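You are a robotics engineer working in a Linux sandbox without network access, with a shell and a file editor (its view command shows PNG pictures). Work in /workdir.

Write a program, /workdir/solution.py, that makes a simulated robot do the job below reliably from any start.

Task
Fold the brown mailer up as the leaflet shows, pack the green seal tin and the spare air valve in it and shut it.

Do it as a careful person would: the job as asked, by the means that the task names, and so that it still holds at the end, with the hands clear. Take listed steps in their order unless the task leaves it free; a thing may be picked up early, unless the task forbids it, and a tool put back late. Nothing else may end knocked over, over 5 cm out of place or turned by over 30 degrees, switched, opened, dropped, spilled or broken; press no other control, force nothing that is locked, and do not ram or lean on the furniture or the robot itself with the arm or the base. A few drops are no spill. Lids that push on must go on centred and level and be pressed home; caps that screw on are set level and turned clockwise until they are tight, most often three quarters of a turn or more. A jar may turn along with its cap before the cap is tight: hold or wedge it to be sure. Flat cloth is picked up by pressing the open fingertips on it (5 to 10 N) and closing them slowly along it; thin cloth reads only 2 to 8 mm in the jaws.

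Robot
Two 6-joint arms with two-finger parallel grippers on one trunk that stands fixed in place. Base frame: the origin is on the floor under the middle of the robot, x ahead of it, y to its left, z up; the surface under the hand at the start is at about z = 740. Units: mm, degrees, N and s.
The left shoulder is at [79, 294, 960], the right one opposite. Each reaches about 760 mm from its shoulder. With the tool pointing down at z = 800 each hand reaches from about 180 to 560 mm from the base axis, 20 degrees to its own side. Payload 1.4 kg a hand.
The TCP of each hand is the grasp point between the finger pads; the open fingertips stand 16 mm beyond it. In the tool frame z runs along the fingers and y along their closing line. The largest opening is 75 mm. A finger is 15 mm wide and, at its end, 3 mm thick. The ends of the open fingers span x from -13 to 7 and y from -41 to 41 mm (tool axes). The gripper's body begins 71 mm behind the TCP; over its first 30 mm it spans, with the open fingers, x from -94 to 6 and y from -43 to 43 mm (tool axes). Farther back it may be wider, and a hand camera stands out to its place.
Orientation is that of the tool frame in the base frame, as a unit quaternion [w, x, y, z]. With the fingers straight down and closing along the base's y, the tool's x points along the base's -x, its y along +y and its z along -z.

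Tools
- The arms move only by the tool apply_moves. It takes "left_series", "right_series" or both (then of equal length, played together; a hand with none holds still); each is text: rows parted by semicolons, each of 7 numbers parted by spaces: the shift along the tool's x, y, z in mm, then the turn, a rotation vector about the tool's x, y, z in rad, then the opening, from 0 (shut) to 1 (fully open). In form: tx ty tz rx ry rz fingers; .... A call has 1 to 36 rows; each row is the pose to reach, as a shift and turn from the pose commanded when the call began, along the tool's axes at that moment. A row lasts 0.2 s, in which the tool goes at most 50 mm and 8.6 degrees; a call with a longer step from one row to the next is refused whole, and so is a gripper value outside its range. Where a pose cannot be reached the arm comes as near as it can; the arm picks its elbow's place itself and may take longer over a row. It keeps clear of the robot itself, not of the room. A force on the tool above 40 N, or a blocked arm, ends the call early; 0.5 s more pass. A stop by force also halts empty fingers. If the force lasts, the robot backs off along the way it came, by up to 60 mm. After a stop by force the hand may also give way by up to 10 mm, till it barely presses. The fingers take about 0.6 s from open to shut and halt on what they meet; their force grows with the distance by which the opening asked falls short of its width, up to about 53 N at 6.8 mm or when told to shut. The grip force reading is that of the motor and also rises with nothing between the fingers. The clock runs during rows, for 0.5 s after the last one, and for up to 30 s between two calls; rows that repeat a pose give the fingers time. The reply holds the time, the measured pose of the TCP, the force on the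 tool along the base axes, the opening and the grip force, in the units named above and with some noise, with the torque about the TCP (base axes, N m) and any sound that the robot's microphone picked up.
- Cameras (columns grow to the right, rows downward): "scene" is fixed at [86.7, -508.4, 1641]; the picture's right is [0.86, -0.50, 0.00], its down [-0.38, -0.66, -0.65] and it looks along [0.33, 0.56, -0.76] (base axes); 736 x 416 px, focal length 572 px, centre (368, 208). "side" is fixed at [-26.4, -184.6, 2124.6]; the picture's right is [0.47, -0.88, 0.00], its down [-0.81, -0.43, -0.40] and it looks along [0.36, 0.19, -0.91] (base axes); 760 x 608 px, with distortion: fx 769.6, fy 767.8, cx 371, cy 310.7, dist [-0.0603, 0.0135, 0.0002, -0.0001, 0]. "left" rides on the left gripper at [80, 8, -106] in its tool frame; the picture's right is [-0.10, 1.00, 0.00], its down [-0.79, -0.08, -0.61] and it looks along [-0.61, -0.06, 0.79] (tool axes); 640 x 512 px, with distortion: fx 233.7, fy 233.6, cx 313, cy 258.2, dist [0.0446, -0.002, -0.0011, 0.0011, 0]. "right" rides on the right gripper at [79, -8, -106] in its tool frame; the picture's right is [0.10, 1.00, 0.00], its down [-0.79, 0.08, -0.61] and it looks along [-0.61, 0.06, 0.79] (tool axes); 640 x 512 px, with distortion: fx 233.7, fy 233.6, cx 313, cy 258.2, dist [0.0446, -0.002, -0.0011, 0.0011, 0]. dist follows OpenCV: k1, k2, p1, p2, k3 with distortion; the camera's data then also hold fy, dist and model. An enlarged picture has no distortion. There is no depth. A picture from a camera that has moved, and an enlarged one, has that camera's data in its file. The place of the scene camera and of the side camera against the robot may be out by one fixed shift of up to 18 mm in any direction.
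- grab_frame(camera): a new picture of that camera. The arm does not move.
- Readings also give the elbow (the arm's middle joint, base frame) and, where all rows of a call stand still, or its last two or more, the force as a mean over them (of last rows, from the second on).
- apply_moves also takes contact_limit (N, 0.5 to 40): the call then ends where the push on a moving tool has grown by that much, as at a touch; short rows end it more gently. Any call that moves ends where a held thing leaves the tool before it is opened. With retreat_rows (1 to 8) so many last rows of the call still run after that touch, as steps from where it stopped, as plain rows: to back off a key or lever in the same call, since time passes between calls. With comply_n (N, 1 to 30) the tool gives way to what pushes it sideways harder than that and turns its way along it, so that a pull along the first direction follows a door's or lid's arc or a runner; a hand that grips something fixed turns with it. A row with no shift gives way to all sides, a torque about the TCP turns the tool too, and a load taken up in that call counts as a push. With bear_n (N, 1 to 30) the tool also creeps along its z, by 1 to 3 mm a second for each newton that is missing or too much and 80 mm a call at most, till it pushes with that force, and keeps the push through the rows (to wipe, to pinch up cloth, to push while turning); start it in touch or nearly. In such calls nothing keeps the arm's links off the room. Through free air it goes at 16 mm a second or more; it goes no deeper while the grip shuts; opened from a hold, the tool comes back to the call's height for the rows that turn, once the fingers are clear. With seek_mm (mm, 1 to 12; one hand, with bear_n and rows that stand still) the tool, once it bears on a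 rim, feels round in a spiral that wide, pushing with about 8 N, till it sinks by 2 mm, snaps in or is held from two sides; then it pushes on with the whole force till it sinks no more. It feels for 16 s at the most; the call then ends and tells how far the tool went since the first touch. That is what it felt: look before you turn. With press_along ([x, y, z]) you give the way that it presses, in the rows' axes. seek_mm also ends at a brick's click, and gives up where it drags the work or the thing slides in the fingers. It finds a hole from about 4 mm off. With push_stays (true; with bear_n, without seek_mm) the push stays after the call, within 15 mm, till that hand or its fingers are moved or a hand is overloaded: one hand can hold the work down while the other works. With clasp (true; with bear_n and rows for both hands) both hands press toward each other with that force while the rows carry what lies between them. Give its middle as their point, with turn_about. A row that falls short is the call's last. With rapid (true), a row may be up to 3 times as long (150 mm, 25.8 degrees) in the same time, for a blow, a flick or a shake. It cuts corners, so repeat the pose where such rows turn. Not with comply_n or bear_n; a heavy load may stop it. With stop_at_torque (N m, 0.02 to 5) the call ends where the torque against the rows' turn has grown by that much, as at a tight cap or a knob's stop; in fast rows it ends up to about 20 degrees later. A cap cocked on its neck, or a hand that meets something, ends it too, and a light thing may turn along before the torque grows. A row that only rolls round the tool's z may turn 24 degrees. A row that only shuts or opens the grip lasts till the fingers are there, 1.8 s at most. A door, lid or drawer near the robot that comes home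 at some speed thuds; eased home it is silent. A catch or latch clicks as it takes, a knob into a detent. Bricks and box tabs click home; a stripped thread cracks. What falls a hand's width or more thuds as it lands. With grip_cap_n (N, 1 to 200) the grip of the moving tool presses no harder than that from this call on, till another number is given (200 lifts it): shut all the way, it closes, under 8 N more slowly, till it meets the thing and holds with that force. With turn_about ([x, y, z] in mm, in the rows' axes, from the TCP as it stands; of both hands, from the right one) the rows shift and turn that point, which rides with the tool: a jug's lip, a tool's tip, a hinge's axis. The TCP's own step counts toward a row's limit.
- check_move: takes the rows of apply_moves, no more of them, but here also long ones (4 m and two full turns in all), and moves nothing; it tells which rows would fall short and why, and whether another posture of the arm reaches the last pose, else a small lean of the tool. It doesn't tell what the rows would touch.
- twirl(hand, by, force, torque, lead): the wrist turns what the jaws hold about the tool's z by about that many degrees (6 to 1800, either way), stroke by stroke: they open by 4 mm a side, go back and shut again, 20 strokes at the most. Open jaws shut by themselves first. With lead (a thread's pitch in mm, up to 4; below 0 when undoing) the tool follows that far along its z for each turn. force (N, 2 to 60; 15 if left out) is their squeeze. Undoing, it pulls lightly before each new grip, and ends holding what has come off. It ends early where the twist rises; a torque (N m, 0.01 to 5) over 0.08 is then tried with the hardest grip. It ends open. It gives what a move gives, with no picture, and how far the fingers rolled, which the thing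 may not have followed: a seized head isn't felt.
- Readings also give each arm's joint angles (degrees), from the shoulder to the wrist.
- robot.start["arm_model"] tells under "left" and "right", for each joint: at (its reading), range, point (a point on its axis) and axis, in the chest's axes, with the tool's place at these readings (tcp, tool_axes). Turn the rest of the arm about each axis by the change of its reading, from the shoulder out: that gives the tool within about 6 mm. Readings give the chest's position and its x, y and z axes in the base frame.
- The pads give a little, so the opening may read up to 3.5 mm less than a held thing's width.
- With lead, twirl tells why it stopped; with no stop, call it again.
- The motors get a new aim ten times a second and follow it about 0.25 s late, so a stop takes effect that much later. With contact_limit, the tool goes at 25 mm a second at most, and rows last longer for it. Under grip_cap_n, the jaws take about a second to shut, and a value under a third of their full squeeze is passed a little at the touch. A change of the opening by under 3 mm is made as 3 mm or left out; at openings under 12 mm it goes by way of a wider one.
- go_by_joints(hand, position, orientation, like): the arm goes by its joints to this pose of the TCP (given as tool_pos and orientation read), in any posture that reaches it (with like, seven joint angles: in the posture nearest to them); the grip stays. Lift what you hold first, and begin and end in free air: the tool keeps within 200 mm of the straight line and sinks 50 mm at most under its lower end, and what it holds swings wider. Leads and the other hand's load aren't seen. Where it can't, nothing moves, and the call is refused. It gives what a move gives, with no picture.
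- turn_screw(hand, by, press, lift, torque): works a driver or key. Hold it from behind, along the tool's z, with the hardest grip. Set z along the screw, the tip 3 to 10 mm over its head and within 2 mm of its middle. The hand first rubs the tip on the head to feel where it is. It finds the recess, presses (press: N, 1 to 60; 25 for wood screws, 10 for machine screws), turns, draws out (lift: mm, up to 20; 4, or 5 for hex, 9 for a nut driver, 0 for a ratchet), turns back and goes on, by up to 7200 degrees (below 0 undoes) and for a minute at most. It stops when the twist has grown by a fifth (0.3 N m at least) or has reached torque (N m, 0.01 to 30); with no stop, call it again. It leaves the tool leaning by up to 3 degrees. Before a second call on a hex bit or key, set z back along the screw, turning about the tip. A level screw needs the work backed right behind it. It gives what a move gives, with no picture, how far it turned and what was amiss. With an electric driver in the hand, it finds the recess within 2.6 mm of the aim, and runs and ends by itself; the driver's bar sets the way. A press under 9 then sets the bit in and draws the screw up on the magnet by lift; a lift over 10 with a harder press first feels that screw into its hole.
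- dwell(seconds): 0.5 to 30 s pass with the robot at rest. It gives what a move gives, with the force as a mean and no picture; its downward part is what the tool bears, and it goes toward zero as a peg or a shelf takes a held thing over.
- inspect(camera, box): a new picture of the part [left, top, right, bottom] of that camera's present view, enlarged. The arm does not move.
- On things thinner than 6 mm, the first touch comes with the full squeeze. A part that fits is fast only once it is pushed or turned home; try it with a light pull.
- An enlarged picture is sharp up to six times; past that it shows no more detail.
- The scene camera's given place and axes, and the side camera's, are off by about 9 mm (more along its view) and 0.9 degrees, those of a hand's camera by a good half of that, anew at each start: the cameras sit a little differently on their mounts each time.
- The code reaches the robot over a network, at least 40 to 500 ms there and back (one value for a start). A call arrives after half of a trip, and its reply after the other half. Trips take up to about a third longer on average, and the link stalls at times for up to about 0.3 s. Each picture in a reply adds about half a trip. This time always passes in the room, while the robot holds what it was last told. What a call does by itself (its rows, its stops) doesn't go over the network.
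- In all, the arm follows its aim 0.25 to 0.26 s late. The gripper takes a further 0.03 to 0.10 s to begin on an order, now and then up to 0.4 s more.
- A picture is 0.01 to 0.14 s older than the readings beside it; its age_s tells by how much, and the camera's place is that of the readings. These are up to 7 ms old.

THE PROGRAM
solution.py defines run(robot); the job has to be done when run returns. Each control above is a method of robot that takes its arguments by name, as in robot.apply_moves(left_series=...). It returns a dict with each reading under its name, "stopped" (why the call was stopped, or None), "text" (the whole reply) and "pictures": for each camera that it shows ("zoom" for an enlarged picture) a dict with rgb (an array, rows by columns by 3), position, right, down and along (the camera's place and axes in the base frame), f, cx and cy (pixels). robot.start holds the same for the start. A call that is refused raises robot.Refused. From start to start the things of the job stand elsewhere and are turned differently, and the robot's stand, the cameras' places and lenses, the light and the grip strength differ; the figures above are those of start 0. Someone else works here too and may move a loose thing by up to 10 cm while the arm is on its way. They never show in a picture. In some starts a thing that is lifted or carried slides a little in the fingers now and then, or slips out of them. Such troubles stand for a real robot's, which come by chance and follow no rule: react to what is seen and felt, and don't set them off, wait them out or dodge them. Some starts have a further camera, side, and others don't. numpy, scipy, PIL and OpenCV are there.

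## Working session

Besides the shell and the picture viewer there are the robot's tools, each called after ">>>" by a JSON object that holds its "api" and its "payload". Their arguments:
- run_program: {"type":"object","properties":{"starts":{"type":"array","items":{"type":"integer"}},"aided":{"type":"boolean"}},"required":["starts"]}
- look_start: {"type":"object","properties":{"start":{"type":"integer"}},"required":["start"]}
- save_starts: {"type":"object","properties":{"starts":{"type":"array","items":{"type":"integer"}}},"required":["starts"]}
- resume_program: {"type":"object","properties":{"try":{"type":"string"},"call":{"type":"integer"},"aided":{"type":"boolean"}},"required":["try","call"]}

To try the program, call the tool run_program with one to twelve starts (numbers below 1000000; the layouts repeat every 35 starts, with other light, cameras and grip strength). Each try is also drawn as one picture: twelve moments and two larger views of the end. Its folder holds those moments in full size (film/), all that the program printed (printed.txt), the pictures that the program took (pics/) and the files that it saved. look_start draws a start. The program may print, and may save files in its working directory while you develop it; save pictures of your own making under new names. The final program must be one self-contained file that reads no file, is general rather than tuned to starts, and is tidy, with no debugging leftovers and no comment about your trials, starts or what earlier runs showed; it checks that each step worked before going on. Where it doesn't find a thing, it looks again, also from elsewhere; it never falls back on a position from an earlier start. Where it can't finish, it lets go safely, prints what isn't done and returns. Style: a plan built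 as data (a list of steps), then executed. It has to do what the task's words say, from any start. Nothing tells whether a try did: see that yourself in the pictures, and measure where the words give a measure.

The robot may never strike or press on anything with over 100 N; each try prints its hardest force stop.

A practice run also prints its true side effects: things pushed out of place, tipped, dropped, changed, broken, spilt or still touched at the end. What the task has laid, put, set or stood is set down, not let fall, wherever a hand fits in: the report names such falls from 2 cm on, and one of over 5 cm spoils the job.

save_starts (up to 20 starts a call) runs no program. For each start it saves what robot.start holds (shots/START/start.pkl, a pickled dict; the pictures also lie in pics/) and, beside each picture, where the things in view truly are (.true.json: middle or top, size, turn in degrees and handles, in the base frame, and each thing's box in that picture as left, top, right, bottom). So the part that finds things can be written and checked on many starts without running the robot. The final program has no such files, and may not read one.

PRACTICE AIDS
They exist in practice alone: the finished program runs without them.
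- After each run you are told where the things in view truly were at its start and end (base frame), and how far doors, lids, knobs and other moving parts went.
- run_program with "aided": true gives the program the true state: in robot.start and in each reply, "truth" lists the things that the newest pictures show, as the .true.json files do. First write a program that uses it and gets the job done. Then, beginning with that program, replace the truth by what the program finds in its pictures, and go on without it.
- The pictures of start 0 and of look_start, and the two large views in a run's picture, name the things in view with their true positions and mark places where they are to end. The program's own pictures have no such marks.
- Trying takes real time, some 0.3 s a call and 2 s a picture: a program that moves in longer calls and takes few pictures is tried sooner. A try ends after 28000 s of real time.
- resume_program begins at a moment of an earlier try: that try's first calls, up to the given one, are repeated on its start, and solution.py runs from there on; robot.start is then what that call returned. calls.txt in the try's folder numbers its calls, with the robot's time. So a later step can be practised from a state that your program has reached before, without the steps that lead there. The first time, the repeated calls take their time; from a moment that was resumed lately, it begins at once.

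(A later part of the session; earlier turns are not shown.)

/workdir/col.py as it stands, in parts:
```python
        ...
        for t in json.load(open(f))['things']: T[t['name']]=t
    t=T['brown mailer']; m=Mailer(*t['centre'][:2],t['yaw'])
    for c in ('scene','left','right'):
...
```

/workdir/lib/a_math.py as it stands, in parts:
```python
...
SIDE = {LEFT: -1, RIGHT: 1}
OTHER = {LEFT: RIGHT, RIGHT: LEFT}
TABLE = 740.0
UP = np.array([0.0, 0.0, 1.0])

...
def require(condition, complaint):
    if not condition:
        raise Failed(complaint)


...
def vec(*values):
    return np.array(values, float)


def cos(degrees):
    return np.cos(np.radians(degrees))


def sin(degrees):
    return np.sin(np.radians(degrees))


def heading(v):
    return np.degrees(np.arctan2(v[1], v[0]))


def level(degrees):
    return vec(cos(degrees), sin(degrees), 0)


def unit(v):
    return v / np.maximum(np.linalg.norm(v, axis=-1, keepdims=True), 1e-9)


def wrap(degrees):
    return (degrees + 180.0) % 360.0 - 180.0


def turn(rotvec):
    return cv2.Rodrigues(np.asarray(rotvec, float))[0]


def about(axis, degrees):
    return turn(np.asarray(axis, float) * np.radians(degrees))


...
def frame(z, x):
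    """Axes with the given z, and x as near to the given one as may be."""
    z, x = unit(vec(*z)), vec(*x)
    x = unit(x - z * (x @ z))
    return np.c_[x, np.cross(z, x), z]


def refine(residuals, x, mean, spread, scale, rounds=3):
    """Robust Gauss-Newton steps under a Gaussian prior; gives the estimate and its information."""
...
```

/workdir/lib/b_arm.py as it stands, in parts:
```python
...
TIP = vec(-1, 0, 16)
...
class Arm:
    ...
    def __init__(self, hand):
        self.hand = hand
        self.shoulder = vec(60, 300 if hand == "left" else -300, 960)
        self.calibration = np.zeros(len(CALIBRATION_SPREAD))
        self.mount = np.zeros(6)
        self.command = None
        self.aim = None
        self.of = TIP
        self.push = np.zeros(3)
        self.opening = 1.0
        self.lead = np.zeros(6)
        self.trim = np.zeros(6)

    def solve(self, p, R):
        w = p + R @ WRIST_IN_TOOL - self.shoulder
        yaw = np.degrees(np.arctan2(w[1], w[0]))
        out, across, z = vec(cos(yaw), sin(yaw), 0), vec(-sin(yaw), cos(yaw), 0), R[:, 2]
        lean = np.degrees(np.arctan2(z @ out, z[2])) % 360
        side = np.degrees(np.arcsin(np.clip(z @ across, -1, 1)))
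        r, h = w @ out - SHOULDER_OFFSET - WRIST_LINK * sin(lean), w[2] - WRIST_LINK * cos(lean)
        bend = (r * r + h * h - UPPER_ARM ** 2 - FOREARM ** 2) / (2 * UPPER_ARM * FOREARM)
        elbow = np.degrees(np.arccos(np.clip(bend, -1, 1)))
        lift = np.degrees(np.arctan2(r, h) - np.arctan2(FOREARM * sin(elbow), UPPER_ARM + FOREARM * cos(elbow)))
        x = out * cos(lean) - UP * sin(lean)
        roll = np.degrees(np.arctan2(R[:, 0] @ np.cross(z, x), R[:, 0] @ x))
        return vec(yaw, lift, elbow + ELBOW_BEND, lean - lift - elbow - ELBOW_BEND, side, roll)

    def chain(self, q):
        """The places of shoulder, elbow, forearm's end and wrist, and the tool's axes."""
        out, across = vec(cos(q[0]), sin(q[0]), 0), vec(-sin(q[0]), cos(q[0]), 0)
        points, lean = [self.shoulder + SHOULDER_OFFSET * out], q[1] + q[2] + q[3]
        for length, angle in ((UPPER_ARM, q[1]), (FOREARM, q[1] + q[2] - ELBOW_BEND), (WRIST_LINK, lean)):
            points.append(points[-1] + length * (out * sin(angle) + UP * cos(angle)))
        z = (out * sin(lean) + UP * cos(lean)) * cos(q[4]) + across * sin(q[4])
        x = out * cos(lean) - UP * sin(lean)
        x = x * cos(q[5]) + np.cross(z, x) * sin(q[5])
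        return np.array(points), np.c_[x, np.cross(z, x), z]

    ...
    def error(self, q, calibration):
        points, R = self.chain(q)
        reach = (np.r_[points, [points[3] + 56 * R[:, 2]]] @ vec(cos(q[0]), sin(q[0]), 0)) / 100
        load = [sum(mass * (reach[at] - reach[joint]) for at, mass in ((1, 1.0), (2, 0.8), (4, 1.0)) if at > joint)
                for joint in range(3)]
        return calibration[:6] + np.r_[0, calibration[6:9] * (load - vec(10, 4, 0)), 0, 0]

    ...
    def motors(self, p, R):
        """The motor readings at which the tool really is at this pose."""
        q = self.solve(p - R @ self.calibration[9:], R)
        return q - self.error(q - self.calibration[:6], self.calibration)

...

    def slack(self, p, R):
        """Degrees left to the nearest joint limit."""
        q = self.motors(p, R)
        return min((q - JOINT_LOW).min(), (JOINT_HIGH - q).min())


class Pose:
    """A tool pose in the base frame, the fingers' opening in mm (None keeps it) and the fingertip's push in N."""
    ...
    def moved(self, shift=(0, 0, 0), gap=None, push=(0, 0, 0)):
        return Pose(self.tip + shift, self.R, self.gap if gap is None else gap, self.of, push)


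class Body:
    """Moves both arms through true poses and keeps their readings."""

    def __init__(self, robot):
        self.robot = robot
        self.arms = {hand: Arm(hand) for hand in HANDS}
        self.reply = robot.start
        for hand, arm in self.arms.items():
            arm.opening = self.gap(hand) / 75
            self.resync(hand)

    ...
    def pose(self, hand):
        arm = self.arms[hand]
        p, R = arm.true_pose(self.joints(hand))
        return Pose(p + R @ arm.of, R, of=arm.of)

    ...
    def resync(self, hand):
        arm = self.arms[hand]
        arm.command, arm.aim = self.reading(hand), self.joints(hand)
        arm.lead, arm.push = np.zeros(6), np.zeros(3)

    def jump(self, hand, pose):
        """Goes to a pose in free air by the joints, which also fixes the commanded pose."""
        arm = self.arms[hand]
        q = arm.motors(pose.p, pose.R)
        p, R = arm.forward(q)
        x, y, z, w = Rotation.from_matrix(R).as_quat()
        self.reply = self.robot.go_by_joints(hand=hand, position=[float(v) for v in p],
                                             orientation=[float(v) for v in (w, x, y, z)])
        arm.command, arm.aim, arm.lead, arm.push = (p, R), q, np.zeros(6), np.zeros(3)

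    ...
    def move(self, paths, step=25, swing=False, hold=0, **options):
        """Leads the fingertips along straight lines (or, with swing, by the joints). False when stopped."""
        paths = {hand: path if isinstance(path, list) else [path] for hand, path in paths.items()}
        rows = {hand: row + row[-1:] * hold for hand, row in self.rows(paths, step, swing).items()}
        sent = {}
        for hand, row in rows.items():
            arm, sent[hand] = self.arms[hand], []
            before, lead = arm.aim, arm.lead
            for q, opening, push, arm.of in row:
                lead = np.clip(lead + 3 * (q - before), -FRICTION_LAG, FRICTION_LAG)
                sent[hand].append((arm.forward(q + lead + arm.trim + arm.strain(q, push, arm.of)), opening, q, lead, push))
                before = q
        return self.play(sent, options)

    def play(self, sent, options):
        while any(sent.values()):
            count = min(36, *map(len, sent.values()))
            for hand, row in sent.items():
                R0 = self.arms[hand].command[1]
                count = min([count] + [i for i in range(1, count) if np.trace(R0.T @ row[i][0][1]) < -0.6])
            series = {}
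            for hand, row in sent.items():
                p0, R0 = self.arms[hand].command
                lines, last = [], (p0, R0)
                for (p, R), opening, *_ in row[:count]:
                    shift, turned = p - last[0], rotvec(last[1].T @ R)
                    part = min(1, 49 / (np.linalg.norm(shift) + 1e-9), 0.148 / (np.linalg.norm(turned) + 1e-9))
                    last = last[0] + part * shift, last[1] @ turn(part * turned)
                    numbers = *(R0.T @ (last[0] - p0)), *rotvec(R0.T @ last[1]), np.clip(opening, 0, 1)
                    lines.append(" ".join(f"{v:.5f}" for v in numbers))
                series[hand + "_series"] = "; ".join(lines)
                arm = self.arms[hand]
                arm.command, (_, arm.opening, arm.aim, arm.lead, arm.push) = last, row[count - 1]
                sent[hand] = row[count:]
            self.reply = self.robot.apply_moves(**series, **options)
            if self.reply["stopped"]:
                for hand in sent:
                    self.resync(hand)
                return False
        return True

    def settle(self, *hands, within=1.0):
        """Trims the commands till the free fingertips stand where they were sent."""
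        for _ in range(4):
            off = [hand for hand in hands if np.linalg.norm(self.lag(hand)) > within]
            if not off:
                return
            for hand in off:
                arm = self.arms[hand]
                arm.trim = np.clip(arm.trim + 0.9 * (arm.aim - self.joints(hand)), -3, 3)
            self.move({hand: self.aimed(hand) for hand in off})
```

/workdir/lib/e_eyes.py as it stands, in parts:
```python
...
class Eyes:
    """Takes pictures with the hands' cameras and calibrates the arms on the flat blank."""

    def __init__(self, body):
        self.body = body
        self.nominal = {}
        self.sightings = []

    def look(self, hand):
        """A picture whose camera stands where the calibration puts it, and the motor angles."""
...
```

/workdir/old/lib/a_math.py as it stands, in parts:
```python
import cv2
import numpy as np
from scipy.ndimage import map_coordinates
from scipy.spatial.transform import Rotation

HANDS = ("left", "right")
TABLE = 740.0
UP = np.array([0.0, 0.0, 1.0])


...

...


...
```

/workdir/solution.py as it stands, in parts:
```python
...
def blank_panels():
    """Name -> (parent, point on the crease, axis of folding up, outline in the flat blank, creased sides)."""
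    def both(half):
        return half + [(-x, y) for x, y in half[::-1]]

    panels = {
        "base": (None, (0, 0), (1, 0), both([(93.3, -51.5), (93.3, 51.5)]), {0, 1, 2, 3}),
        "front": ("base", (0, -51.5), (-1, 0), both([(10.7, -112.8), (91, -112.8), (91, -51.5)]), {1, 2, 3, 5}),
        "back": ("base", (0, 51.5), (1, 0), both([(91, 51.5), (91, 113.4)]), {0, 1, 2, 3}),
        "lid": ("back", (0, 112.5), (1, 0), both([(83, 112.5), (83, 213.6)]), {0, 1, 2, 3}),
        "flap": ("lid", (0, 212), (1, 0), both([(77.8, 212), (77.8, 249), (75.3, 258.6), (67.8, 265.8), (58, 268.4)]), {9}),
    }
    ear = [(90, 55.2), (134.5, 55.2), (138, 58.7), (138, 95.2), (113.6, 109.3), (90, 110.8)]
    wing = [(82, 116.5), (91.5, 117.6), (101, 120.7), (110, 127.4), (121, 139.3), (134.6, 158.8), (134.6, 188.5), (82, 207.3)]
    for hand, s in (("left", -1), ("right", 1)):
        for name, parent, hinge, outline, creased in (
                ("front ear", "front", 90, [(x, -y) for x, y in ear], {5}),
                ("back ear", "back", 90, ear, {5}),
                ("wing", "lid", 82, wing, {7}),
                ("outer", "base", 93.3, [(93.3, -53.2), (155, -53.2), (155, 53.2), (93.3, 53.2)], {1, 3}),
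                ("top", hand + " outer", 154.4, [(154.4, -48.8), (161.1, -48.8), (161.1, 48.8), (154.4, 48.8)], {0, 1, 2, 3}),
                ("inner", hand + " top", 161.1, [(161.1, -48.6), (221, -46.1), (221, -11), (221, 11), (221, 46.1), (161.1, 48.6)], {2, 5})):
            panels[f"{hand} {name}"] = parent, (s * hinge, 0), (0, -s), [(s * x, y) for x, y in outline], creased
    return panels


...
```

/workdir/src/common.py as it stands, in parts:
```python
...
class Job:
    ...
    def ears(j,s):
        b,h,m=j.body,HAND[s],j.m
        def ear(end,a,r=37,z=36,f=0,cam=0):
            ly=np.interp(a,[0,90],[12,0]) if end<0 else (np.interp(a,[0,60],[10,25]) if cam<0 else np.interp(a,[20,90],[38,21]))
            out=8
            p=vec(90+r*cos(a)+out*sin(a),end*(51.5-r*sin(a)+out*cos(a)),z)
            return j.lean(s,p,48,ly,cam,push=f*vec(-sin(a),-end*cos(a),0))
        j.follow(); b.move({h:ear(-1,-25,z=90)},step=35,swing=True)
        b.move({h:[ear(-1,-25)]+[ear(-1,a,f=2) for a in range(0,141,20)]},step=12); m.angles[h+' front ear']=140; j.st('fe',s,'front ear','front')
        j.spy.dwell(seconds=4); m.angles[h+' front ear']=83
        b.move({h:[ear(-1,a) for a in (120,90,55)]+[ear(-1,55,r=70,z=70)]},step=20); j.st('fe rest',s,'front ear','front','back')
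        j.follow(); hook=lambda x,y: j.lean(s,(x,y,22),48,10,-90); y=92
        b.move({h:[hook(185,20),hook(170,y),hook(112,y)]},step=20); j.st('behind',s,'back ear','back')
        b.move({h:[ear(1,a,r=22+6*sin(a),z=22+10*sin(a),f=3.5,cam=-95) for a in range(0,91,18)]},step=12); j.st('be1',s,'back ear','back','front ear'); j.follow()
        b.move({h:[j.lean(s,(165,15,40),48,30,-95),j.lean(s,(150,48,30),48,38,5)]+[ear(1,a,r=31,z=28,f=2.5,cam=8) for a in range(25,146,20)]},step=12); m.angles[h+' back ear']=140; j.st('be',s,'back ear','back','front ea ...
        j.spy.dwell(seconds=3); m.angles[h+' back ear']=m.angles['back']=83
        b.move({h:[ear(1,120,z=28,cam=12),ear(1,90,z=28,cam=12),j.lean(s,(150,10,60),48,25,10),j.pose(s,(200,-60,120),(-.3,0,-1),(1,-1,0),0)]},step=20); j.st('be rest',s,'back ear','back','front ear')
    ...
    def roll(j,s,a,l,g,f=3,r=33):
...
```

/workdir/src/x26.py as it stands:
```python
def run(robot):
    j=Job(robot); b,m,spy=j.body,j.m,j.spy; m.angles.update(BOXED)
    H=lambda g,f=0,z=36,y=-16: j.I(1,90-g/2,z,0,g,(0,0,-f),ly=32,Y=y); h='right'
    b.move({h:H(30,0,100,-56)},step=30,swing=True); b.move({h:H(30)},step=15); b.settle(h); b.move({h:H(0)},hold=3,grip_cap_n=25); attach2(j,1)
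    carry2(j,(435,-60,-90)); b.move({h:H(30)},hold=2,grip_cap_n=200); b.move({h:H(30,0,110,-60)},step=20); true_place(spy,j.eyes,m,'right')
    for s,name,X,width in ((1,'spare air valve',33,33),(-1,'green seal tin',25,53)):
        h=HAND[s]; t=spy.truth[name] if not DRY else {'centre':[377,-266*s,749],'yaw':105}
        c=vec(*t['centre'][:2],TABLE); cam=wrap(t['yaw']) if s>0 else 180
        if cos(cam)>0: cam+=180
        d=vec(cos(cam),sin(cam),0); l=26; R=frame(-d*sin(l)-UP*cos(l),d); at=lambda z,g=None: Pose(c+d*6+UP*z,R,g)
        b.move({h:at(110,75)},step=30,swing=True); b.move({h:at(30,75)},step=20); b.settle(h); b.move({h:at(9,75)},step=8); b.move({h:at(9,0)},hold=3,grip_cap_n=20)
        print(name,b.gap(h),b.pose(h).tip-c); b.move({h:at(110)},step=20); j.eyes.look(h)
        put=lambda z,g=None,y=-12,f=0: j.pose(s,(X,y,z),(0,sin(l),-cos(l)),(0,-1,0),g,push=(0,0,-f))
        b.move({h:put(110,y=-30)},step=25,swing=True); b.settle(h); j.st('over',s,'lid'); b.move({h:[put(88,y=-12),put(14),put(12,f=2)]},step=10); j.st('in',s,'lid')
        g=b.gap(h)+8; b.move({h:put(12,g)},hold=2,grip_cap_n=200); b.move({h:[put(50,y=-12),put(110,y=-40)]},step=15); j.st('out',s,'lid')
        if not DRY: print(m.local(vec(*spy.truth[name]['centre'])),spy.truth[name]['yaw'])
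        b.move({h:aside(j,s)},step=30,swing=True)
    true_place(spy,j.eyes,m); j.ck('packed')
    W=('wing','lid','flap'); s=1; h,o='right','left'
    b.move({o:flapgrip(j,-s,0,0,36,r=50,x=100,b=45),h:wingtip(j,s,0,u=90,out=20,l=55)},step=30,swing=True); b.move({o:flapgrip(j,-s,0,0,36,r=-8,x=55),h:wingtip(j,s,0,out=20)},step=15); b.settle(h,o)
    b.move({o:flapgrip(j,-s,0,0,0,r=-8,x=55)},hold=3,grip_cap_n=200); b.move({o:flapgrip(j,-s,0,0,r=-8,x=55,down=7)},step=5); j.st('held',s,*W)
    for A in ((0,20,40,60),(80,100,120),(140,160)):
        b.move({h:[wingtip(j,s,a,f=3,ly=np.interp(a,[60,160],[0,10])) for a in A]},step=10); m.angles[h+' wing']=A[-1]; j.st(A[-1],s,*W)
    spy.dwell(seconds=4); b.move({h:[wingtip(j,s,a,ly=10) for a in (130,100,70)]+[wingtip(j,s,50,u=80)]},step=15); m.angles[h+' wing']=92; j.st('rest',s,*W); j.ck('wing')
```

```bash
cd /workdir; python3 - <<'EOF'
s=open('old/lib/b_arm.py').read()
s=s.replace('300 if hand == "left" else -300','-300 * SIDE[hand]')
s=s.replace('''        yaw = np.degrees(np.arctan2(w[1], w[0]))
        out, across, z = vec(cos(yaw), sin(yaw), 0), vec(-sin(yaw), cos(yaw), 0), R[:, 2]''','''        yaw = heading(w)
        out, across, z = level(yaw), level(yaw + 90), R[:, 2]''')
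s=s.replace("out, across = vec(cos(q[0]), sin(q[0]), 0), vec(-sin(q[0]), cos(q[0]), 0)","out, across = level(q[0]), level(q[0] + 90)")
s=s.replace("@ vec(cos(q[0]), sin(q[0]), 0)) / 100","@ level(q[0])) / 100")
s=s.replace('''    def slack(self, p, R):
        """Degrees left to the nearest joint limit."""
        q = self.motors(p, R)''','''    def slack(self, pose):
        """Degrees left to the nearest joint limit."""
        q = self.motors(pose.p, pose.R)''')
s=s.replace('''        return Pose(self.tip + shift, self.R, self.gap if gap is None else gap, self.of, push)
''','''        return Pose(self.tip + shift, self.R, self.gap if gap is None else gap, self.of, push)

    def turned(self, centre, rotation, gap=None, push=(0, 0, 0)):
        return Pose(centre + rotation @ (self.tip - centre), rotation @ self.R, gap, self.of, push)
''')
s=s.replace('''        self.reply = robot.start
''','''        self.reply = robot.start
        self.clicks = 0
''')
s=s.replace('''(or, with swing, by the joints). False when stopped."""''','''(or, with swing, by the joints)."""''')
s=s.replace("        return self.play(sent, options)\n","        self.play(sent, options)\n")
a=s.index("            self.reply = self.robot.apply_moves"); b=s.index("    def settle")
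s=s[:a]+'''            self.take(self.robot.apply_moves(**series, **options))
            stopped = self.reply["stopped"]
            if stopped:
                for hand in sent:
                    self.resync(hand)
                require("held thing" in stopped, stopped)
                count = max(1, min(count, int(stopped.split("row ")[1].split()[0])))
            sent = {hand: row[count:] for hand, row in sent.items()}

    def take(self, reply):
        self.reply = reply
        self.clicks += any("heard" in line and "click" in line for line in reply["text"].splitlines())

    def wait(self, seconds):
        self.take(self.robot.dwell(seconds=seconds))

'''+s[b:]
s=s.replace("                sent[hand] = row[count:]\n","")
s=s.replace('''        self.reply = self.robot.go_by_joints(hand=hand, position=[float(v) for v in p],
                                             orientation=[float(v) for v in (w, x, y, z)])''','''        self.take(self.robot.go_by_joints(hand=hand, position=[float(v) for v in p],
                                          orientation=[float(v) for v in (w, x, y, z)]))''')
open('lib/b_arm.py','w').write(s)
EOF
cat > lib/c_view.py <<'EOF'
# ---------------------------------------------------------------- pictures

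CELL = 3.0
MAP_X, MAP_Y = np.arange(0, 950, CELL), np.arange(-800, 800, CELL)
MOUNT_SPREAD = vec(5, 5, 5, 0.5, 0.5, 0.5)
FINGER_DEPTH = vec(1.7, 0, -2.9, 0, 0, 0)
FINGER_SLANT = vec((-10.8, 10.9), (-14.6, 6.9), (-20.1, -0.1), (-25.8, -9.1), (-32.3, -19.1), (-38.2, -28.1), (-43.1, -35.1))
FINGER_BACK = vec((2.4, 11.9), (3.6, 4.9), (5.0, -3.1), (6.4, -11.1), (9.5, -19.1), (13.7, -29.1), (17.8, -39.1), (21.5, -48.1))


class View:
    """A picture with its camera's lens and place, and which of its pixels show card, table or the green tin."""

    def __init__(self, picture):
        self.focal = vec(picture["f"], picture.get("fy", picture["f"]))
        self.centre = vec(picture["cx"], picture["cy"])
        self.dist = vec(*picture.get("dist", (0, 0, 0, 0, 0)))
        u, _, v = np.linalg.svd(np.c_[picture["right"], picture["down"], picture["along"]])
        self.place = vec(*picture["position"]), u @ v
        red, green, blue = cv2.split(cv2.GaussianBlur(np.asarray(picture["rgb"], np.float32), (0, 0), 0.6))
        tint = (red - blue) / (red + blue + 20)
        self.tint = tint - np.median(tint[abs(tint - 0.02) < 0.1])
        self.warmth = self.tint * (red + blue + 20)
        self.light = np.maximum(np.maximum(red, green), blue)
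        self.green = (2 * green - red - blue) / (2 * green + red + blue + 40) > 0.08
        self.card = (self.tint > 0.09) & ~self.green
        self.table = (self.tint < -0.08) & (self.tint > -0.36) & ~self.green
        self.evidence = np.select([self.card, self.table], [1.0, -1.0], -0.1).astype(np.float32)

    def project(self, points, place=None):
        p, R = place or self.place
        local = (points - p) @ R
        depth = np.maximum(local[..., 2], 1e-3)
        x, y = np.clip(local[..., 0] / depth, -2.5, 2.5), np.clip(local[..., 1] / depth, -2.5, 2.5)
        k1, k2, p1, p2, k3 = self.dist
        r2 = x * x + y * y
        k = 1 + r2 * (k1 + r2 * (k2 + r2 * k3))
        bent = x * k + 2 * p1 * x * y + p2 * (r2 + 2 * x * x), y * k + p1 * (r2 + 2 * y * y) + 2 * p2 * x * y
        return np.stack(bent, -1) * self.focal + self.centre

    def normals(self, points, tangents, place=None):
        uv = self.project(points, place)
        along = unit(self.project(points + tangents, place) - uv)
        return uv, np.c_[-along[:, 1], along[:, 0]]

    def from_above(self, height, *images):
        """The images as maps of the plane at this height over the table (rows along y, columns along x)."""
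        uv = self.project(np.stack(np.broadcast_arrays(MAP_X, MAP_Y[:, None], TABLE + height), -1))
        return [np.nan_to_num(sample(image, uv)) for image in images]


def sample(image, uv):
    return map_coordinates(np.asarray(image, np.float32), [uv[..., 1], uv[..., 0]], order=1, cval=np.nan)


def peaks(scores, offsets, least):
    """For each row, the offset of its best score to a part of a step, and whether it counts."""
    scores = np.nan_to_num(scores)
    best = scores.argmax(1)
    at, rows = np.clip(best, 1, scores.shape[1] - 2), np.arange(len(best))
    a, b, c = scores[rows, at - 1], scores[rows, at], scores[rows, at + 1]
    part = np.clip(0.5 * (a - c) / np.minimum(a - 2 * b + c, -1e-6), -0.5, 0.5)
    return offsets[at] + part * (offsets[1] - offsets[0]), (b > least) & (at == best)


def displaced(place, change):
    p, R = place
    return p + change[:3], turn(np.radians(change[3:6])) @ R


def finger_outline(gap):
    points, tangents = [], []
    for side in (-1, 1):
        slant = np.c_[FINGER_SLANT[:, 0], np.full(len(FINGER_SLANT), side * gap / 2), FINGER_SLANT[:, 1]]
        back = np.c_[np.full(len(FINGER_BACK), 7.0), side * (gap / 2 + FINGER_BACK[:, 0]), FINGER_BACK[:, 1]]
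        for line, sense in ((slant, side), (back, -side)):
            for a, b in zip(line, line[1:]):
                points += [a + f * (b - a) for f in (0.125, 0.375, 0.625, 0.875)]
                tangents += [sense * unit(b - a)] * 4
        points += [vec(7, side * (gap / 2 + y), 14.7) for y in (1.2, 1.4, 1.6, 1.8)]
        tangents += [vec(0, -1, 0)] * 4
    return np.array(points), np.array(tangents)


def fit_mount(view, nominal, gap):
    """How the hand camera really sits, from the outline of the open fingers; None if they aren't clear."""
    points, tangents = finger_outline(gap)
    mount = np.zeros(6)
    for reach in (22, 12, 6, 3, 2):
        uv, normals = view.normals(points, tangents, displaced(nominal, mount))
        offsets = np.arange(-reach - 3, reach + 3.1, 0.5)
        line = sample(view.light, uv[:, None] + normals[:, None] * offsets[:, None])
        dark_inside = line[:, 2:-10] < np.minimum(100, 0.7 * line[:, 10:-2])
        shift, found = peaks((line[:, 7:-5] - line[:, 5:-7]) * dark_inside, offsets[6:-6], 12)
        seen = uv + normals * shift[:, None]

        def residuals(x):
            return ((view.project(points, displaced(nominal, x)) - seen) * normals).sum(1)[found]

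        mount, _ = refine(residuals, mount, 0, MOUNT_SPREAD, reach / 5)
    return mount + FINGER_DEPTH if found.sum() > 85 and np.median(abs(residuals(mount))) < 0.35 else None


def blobs(mask):
    """The connected parts of a map as arrays of their cells' places, largest first."""
    count, labels, stats, _ = cv2.connectedComponentsWithStats(mask.astype(np.uint8), connectivity=4)
    for label in sorted(range(1, count), key=lambda i: -stats[i, cv2.CC_STAT_AREA]):
        if stats[label, cv2.CC_STAT_AREA] >= 50:
            rows, columns = np.nonzero(labels == label)
            yield np.c_[MAP_X[columns], MAP_Y[rows]], labels == label


def find_table(views):
    """The near edge, right end and left end of the table top."""
    votes = sum(view.from_above(0, view.table)[0] for view in views)
    cells, _ = next(blobs(cv2.morphologyEx(np.uint8(votes > 0.5), cv2.MORPH_OPEN, np.ones((5, 5)))), (None, None))
    require(cells is not None and len(cells) > 10000, "the table is not in view")
    near = [cells[cells[:, 1] == y, 0].min() for y in np.unique(cells[:, 1])[::5]]
    return np.percentile(near, 30), *np.percentile(cells[:, 1], (0.5, 99.5))


def find_thing(view, name):
    """Middle and heading of the tin or the valve where it lies clear in the picture, else None."""
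    ground = view.table | view.card
    thing, ground = view.from_above(10, view.green if name == TIN else ~ground & ~view.green, ground)
    thing = cv2.morphologyEx(np.uint8(thing > 0.5), cv2.MORPH_CLOSE, np.ones((3, 3)))
    thing = cv2.morphologyEx(thing, cv2.MORPH_OPEN, np.ones((3, 3)))
    found = []
    for cells, mask in blobs(thing):
        if len(cells) < 700:
            rim = (cv2.dilate(np.uint8(mask), np.ones((7, 7))) - cv2.dilate(np.uint8(mask), np.ones((3, 3)))) > 0
            (_, _), sides, _ = cv2.minAreaRect(np.float32(cells))
            middle = cv2.convexHull(np.float32(cells))
            moments = cv2.moments(middle)
            centre = vec(moments["m10"], moments["m01"]) / max(moments["m00"], 1)
            camera = view.place[0]
            smear = 19 * np.linalg.norm(centre - camera[:2]) / (camera[2] - TABLE)
            excess = np.sort(sides) + CELL - SIZE[name]
            if ground[rim].mean() > 0.85 and excess.min() > -9 and excess.max() < 9 + smear and smear < 35:
                yaw = heading((moments["mu20"] - moments["mu02"], 2 * moments["mu11"])) / 2
                found.append((smear, centre, yaw))
    return min(found, key=lambda each: each[0]) if found else None


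EOF
cat > lib/d_mailer.py <<'EOF'
# ---------------------------------------------------------------- the mailer
# Its frame: origin on the table under the middle of the base, x to its right, y toward the lid.

BOARD = 3.0
BACK_CREASE, FRONT_CREASE, LID_CREASE = vec(0, 51.5, 1.5), vec(0, -51.5, 1.5), vec(0, 51.5, 62.5)
BLANK_MIDDLE, BLANK_RADIUS = vec(0, 35, 0), 240.0


def blank_panels():
    """Name -> (parent, point on the crease, axis of folding up, outline in the flat blank)."""
    def both(half):
        return half + [(-x, y) for x, y in half[::-1]]

    panels = {
        "base": (None, (0, 51.5), (-1, 0), both([(93.3, -51.5), (93.3, 51.5)])),
        "front": ("base", (0, -51.5), (-1, 0), both([(4, -103), (9, -107), (10.7, -112.8), (91, -112.8), (91, -51.5)])),
        "back": ("base", (0, 51.5), (1, 0), both([(91, 51.5), (91, 113.4)])),
        "lid": ("back", (0, 112.5), (1, 0), both([(83, 112.5), (83, 213.6)])),
        "flap": ("lid", (0, 212), (1, 0), both([(77.8, 212), (77.8, 249), (75.3, 258.6), (67.8, 265.8), (58, 268.4)])),
    }
    ear = [(90, 55.2), (134.5, 55.2), (138, 58.7), (138, 95.2), (113.6, 109.3), (90, 110.8)]
    wing = [(82, 116.5), (91.5, 117.6), (101, 120.7), (110, 127.4), (121, 139.3), (134.6, 158.8), (134.6, 188.5), (82, 207.3)]
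    for hand, s in SIDE.items():
        for name, parent, hinge, outline in (
                ("front ear", "front", 90, [(x, -y) for x, y in ear]),
                ("back ear", "back", 90, ear),
                ("wing", "lid", 82, wing),
                ("outer", "base", 93.3, [(93.3, -53.2), (155, -53.2), (155, 53.2), (93.3, 53.2)]),
                ("top", hand + " outer", 154.4, [(154.4, -48.8), (161.1, -48.8), (161.1, 48.8), (154.4, 48.8)]),
                ("inner", hand + " top", 161.1, [(161.1, -48.6), (221, -46.1), (221, 46.1), (161.1, 48.6)])):
            panels[f"{hand} {name}"] = parent, (s * hinge, 0), (0, -s), [(s * x, y) for x, y in outline]
    return panels


def panel_rim(outline, step=5.0):
    """Rows of point and tangent round both faces of a panel."""
    corners = np.c_[vec(*outline), np.zeros(len(outline))]
    rows = [np.r_[a + f * (b - a), unit(b - a)] for a, b in zip(corners, np.roll(corners, -1, 0))
            for f in np.linspace(0, 1, max(1, int(np.linalg.norm(b - a) / step)), endpoint=False)]
    return np.array([rows + vec(0, 0, z, 0, 0, 0) for z in (-BOARD / 2, BOARD / 2)])


PANELS = blank_panels()
RIMS = {name: panel_rim(panel[3]) for name, panel in PANELS.items()}


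class Mailer:
    """Where the mailer lies and how far each crease is folded. While tipped, it lies on its back wall."""

    def __init__(self, place, angles=None, tipped=False):
        self.place, self.tipped = vec(*place), tipped
        self.angles = {**dict.fromkeys(PANELS, 0.0), **(angles or {})}

    def changed(self, values, names=()):
        return Mailer(values[:3], {**self.angles, **dict(zip(names, values[3:]))}, self.tipped)

    @property
    def axes(self):
        return about(UP, self.place[2])

    def point(self, local):
        return vec(*self.place[:2], TABLE) + self.axes @ local

    def local(self, point):
        return (point - self.point((0, 0, 0))) @ self.axes

    def tool(self, hand, point, along, camera, gap=None, push=(0, 0, 0), of=TIP):
        """A tool pose from the fingertip's place, the fingers' direction and the camera's side; mirrored for the left."""
        mirror = vec(SIDE[hand], 1, 1)
        axes = self.axes @ frame(mirror * along, mirror * camera)
        return Pose(self.point(mirror * point), axes, gap, of, self.axes @ (mirror * push))

    def rims(self):
        """For each panel, the points and tangents round its faces in the base frame."""
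        frames, rims = {None: (self.axes, self.point((0, 0, BOARD / 2)))}, []
        angles = {**self.angles, "base": self.angles["back"] * self.tipped}
        for name, (parent, hinge, axis, _) in PANELS.items():
            (R, p), hinge, fold = frames[parent], vec(*hinge, 0), about((*axis, 0), angles[name])
            R, p = frames[name] = R @ fold, p + R @ (hinge - fold @ hinge)
            rims.append(np.concatenate([p + RIMS[name][..., :3] @ R.T, RIMS[name][..., 3:] @ R.T], -1))
        return rims

    def outline(self):
        rows = np.concatenate([rim.reshape(-1, 6) for rim in self.rims()])
        return rows[:, :3], rows[:, 3:]

    def silhouette(self, shape, project):
        mask, rims = np.zeros(shape, np.uint8), self.rims()
        pixels = np.int32(np.round(8 * project(np.concatenate([rim.reshape(-1, 6)[:, :3] for rim in rims]))))
        for faces in np.split(pixels, np.cumsum([2 * rim.shape[1] for rim in rims])[:-1]):
            cv2.fillConvexPoly(mask, cv2.convexHull(faces), 1, shift=3)
        return mask

    def agreement(self, views):
        return sum(float((view.evidence * self.silhouette(view.card.shape, view.project)).sum()) for view in views)


def match_blank(evidence, yaws):
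    """The flat blank that best explains a map of the table, and which share of it is seen."""
    half, best = int((BLANK_RADIUS + 90) / CELL), (-np.inf, None)
    padded = np.pad(np.float32(evidence), half)
    for yaw in yaws:
        inside = Mailer((0, 0, yaw)).silhouette((2 * half + 1,) * 2, lambda points: points[:, :2] / CELL + half)
        template = np.float32(2.0 * inside - cv2.dilate(inside, np.ones((21, 21))))
        _, score, _, (column, row) = cv2.minMaxLoc(cv2.matchTemplate(padded, template, cv2.TM_CCORR))
        if score / inside.sum() > best[0]:
            best = score / inside.sum(), Mailer((MAP_X[column], MAP_Y[row], wrap(yaw)))
    return best[1], best[0]


def find_edges(view, mailer, place, reach):
    """Which outline points lie on the silhouette, with their outward normals and where the picture has them."""
    uv, normals = view.normals(*mailer.outline(), place)
    mask = mailer.silhouette(view.card.shape, lambda points: view.project(points, place))
    index, uv, normals = np.tile(np.arange(len(uv)), 2), np.r_[uv, uv], np.r_[normals, -normals]
    free = (sample(mask, uv + 1.8 * normals) < 0.1) & (sample(mask, uv + 5 * normals) < 0.1)
    index, uv, normals = index[free], uv[free], normals[free]
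    offsets = np.arange(-reach - 3, reach + 3.1, 0.5)
    spots = uv[:, None] + normals[:, None] * offsets[:, None]
    warmth, tint, light = (sample(image, spots) for image in (view.warmth, view.tint, view.light))
    background = (tint[:, 12:] < -0.06) | ((tint[:, 12:] < 0.05) & (light[:, 12:] > 110))
    contrast = (warmth[:, 5:-7] - warmth[:, 7:-5]) * (tint[:, 2:-10] > 0.07) * background
    shift, found = peaks(contrast * np.exp(-(offsets[6:-6] / reach) ** 2 / 2), offsets[6:-6], 4)
    return index[found], normals[found], (uv + normals * shift[:, None])[found]


def fit_camera(view, mailer):
    """The camera's true place against the mailer, with its information; None where the edges don't fit."""
    change, points = np.zeros(6), mailer.outline()[0]
    for reach in (16, 9, 5, 3, 3):
        index, normals, seen = find_edges(view, mailer, displaced(view.place, change), reach)
        if len(index) < 60:
            return None

        def residuals(x):
            return ((view.project(points[index], displaced(view.place, x)) - seen) * normals).sum(1)

        change, information = refine(residuals, change, 0, vec(30, 30, 30, 10, 10, 10), reach / 6)
    return (displaced(view.place, change), information) if np.median(abs(residuals(change))) < 0.5 else None


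def fit_mailer(views, guess, loose):
    """The mailer as the pictures show it. The loose creases may be far from the guess, the others a little."""
    names = [*loose, *(name for name, angle in guess.angles.items() if angle and name not in loose)]
    x = np.r_[guess.place, [guess.angles[name] for name in names]]
    spread = np.r_[15, 15, 8, np.full(len(loose), 30), np.full(len(names) - len(loose), 4)]
    start = x.copy()
    for scale in (0.5, 0.25, 0.1):
        for i in range(3 + len(loose)):
            trials = [x + step * scale * spread[i] * np.eye(len(x))[i] for step in (0, -1, 1, -2, 2, -3, 3, -4, 4)]
            x = max(trials, key=lambda y: guess.changed(y, names).agreement(views) - 15 * np.sum(((y - start) / spread) ** 2))
    count = len(x)
    start, x = (np.r_[y, np.zeros(6 * len(views))] for y in (start, x))
    spread = np.r_[spread, np.tile(CAMERA_SPREAD, len(views))]
    for reach in (10, 6, 4, 3):
        def places(y):
            return [displaced(view.place, change) for view, change in zip(views, y[count:].reshape(-1, 6))]

        edges = [find_edges(view, guess.changed(x, names), place, reach) for view, place in zip(views, places(x))]

        def residuals(y):
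            points = guess.changed(y, names).outline()[0]
            return np.concatenate([((view.project(points[index], place) - seen) * normals).sum(1) / 3
                                   for view, place, (index, normals, seen) in zip(views, places(y), edges)])

        require(sum(len(index) for index, _, _ in edges) > 50, "the mailer is not in view")
        x, information = refine(residuals, x, start, spread, reach / 6, 2)
    mailer = guess.changed(x, names)
    masks = [mailer.silhouette(view.card.shape, lambda p: view.project(p, place)) > 0 for view, place in zip(views, places(x))]
    wrong, right = (sum(getattr(view, kind)[mask].sum() for view, mask in zip(views, masks)) for kind in ("table", "card"))
    mailer.misfit, mailer.sigma, mailer.changes = wrong / (right + 1), dict(zip(names, np.sqrt(np.diag(np.linalg.inv(information)))[3:])), x[count:].reshape(-1, 6)
    return mailer


EOF
python3 - <<'EOF'
s=open('/workdir/lib/a_math.py').read()
s=s.replace("TABLE = 740.0\n",'''TIN, VALVE = "tin", "valve"
SIZE = {TIN: np.array([53.0, 53.0]), VALVE: np.array([31.0, 68.0])}
TABLE = 740.0
''')
open('/workdir/lib/a_math.py','w').write(s)
s=open('/workdir/lib/d_mailer.py').read()
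s=s.replace("BLANK_MIDDLE, BLANK_RADIUS = vec(0, 35, 0), 240.0\n","BLANK_MIDDLE, BLANK_RADIUS = vec(0, 35, 0), 240.0\nCAMERA_SPREAD = vec(0.8, 0.8, 0.8, 0.25, 0.25, 0.25)\n")
open('/workdir/lib/d_mailer.py','w').write(s)
EOF
cat > L.py <<'EOF'
# development: loads the library
import glob,pickle,json,sys,time
exec(compile(''.join(open(f).read() for f in sorted(glob.glob('/workdir/lib/[a-z]_*.py')) if f[13] <= (sys.argv and globals().get('UPTO','z'))),'lib','exec'))
np.set_printoptions(precision=1,suppress=True,linewidth=200)
def shot(n):
    s=pickle.load(open(f'/workdir/shots/{n}/start.pkl','rb')); T={}
    for f in glob.glob(f'/workdir/shots/{n}/pics/*.true.json'):
        for t in json.load(open(f))['things']: T[t['name']]=t
    return s,T
EOF
mv lib/e_eyes.py old/e_eyes_old.py
cat > t1.py <<'EOF'
from L import *
for n in range(35):
    s,T=shot(n); V={c:View(s['pictures'][c]) for c in ('scene','left','right')}; t0=time.time()
    ev=sum(v.from_above(3,1.0*v.card-v.table)[0] for v in V.values())/3
    m,q=match_blank(ev,range(0,360,5)); t=T['brown mailer']
    out=f"{n} q{q:.2f} d{m.place[:2]-t['centre'][:2]} {wrap(m.place[2]-t['yaw']):.0f} tab{vec(*find_table(V.values())).round()}"
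    for name,k in ((TIN,'green seal tin'),(VALVE,'spare air valve')):
        out+=f" {name[0]}{T[k]['centre'][:2]}".replace('.0','')
        for c,v in V.items():
            f=find_thing(v,name)
            if f: out+=f" {c[0]}{np.linalg.norm(f[1]-T[k]['centre'][:2]):.0f}"+(f"/{wrap(2*(f[2]-T[k]['yaw']))/2:.0f}" if name==VALVE else '')
    print(out,T.get('leaflet',{}).get('centre',''))
print(time.time()-t0)
EOF
python3 t1.py
```

```text
0 q1.01 d[ 0. -2.] -2 tab[ 246. -536.  682.] t[399, 383] l11 v[586, -223] s7/1 l23/1 r24/2 [645.0, 404.0, 873.0]
1 q1.02 d[  2. -18.] -1 tab[ 240. -758.  550.] t[416, 336] s13 l20 v[572, -295] l36/6 
2 q1.08 d[-2. -9.] -1 tab[ 156. -641.  595.] t[331, 299] s8 l28 r37 v[314, -303] s9/1 r14/-3 
3 q1.01 d[-12.  17.] 2 tab[ 267. -542.  748.] t[506, 349] s49 r78 v[421, -317] s20/5 r28/-3 
4 q1.04 d[ 0. -5.] 1 tab[ 165. -575.  688.] t[402, 334] s35 l14 v[393, -202] s60/-1 l23/6 r17/4 
5 q0.85 d[ 0. 11.] 0 tab[ 270. -599.  575.] t[387, 261] s12 l17 v[538, -284] 
6 q0.99 d[  8. -16.] -3 tab[ 255. -599.  607.] t[461, 377] s37 l19 v[457, -215] l31/-4 
7 q1.01 d[  2. -11.] 0 tab[ 246. -722.  532.] t[393, 269] s15 l8 v[323, -233] s23/1 l724/-29 r18/-3 
8 q1.08 d[-1. -4.] -1 tab[ 150. -686.  580.] t[231, 227] l9 v[278, -334] r3/2 
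9 q1.02 d[  0. -20.] 3 tab[ 242. -596.  673.] t[407, 452] s21 l27 r60 v[476, -233] l28/1 
10 q0.89 d[-1.  4.] -3 tab[ 345. -722.  688.] t[496, 315] s43 v[716, -259] s23/8 
11 q1.18 d[4. 0.] 1 tab[ 166. -500.  253.] t[268, 343] s4 v[412, -256] r11/0 
12 q0.72 d[11. -9.] -7 tab[ 234. -656.  688.] t[412, 335] s31 r60 v[388, -264] s78/-9 r12/-1 [642.0, 448.0, 873.0]
13 q1.01 d[ 2. 10.] -1 tab[ 204. -638.  556.] t[434, 250] s14 l10 v[337, -290] l17/22 r7/9 
14 q0.99 d[12. 15.] 1 tab[ 178. -677.  571.] t[337, 240] s17 l36 v[399, -327] l38/12 
15 q0.98 d[-4.  3.] 2 tab[ 265. -545.  694.] t[503, 329] s10 r44 v[429, -306] s5/-1 r18/1 
16 q0.96 d[ 2. -7.] -3 tab[ 243. -683.  619.] t[362, 218] s23 l22 v[377, -400] l15/9 r8/-1 
17 q1.07 d[ 5. -1.] -4 tab[ 249. -551.  652.] t[373, 213] s10 l13 r38 v[382, -257] s10/1 r14/-5 
18 q1.12 d[ 5. 11.] 1 tab[ 192. -695.  577.] t[311, 140] s34 l14 v[452, -477] s12/6 l18/-3 r5/3 
19 q0.96 d[10.  4.] -1 tab[ 204. -710.  517.] t[275, 237] s18 l14 v[301, -398] l41/-0 r14/-0 
20 q0.82 d[23.  9.] 1 tab[ 181. -590.  676.] t[316, 313] s29 l6 v[352, -162] s21/-2 l22/-10 r22/-1 [536.0, 449.0, 873.0]
21 q0.83 d[1. 8.] 3 tab[ 189. -572.  715.] t[417, 387] s26 v[565, -144] s21/2 [626.0, 452.0, 873.0]
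22 q0.84 d[ 0. 13.] 2 tab[ 294. -587.  322.] t[543, 441] s13 l16 v[455, -147] s10/2 r13/4 
23 q1.03 d[11.  6.] 2 tab[ 165. -536.  202.] t[358, 433] s10 l10 r23 v[497, -167] 
24 q1.04 d[ 8. -1.] -1 tab[ 204. -683.  685.] t[476, 313] s10 l22 r32 v[350, -280] r21/7 
25 q0.98 d[ -9. -19.] -4 tab[ 345. -530.  718.] t[512, 458] s19 l28 v[598, -277] s32/6 l41/14 
26 q0.99 d[ -4. -30.] 0 tab[ 243. -767.  574.] t[382, 186] s36 l29 r40 v[428, -342] l58/-9 
27 q1.08 d[-7. -2.] 1 tab[ 189. -608.  583.] t[302, 305] s6 l9 v[460, -228] l26/8 
28 q1.02 d[-3. -8.] -1 tab[ 202. -608.  628.] t[481, 292] s30 r43 v[271, -236] s26/-0 r25/5 
29 q1.02 d[ 4. -1.] 3 tab[ 297. -689.  337.] t[459, 358] s13 l19 v[514, -292] s13/-1 l48/17 
30 q0.72 d[ 25. -11.] 6 tab[ 258. -605.  673.] t[500, 421] s16 l13 v[576, -81] r61/14 
31 q1.04 d[10. -1.] 3 tab[ 252. -620.  589.] t[404, 312] s20 l8 r48 v[396, -347] r11/-2 
32 q0.84 d[-18. -10.] 0 tab[ 312. -566.   25.] t[494, 482] s18 l12 v[664, -114] 
33 q1.16 d[-8. -7.] 0 tab[ 231. -659.  586.] t[362, 298] l16 r27 v[414, -302] s23/2 r14/2 
34 q0.68 d[ 13. -35.] 2 tab[ 153. -653.  628.] t[394, 297] s29 l26 v[466, -250] s45/-1 r15/9 [588.0, 402.0, 873.0]
0.5445935726165771
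```

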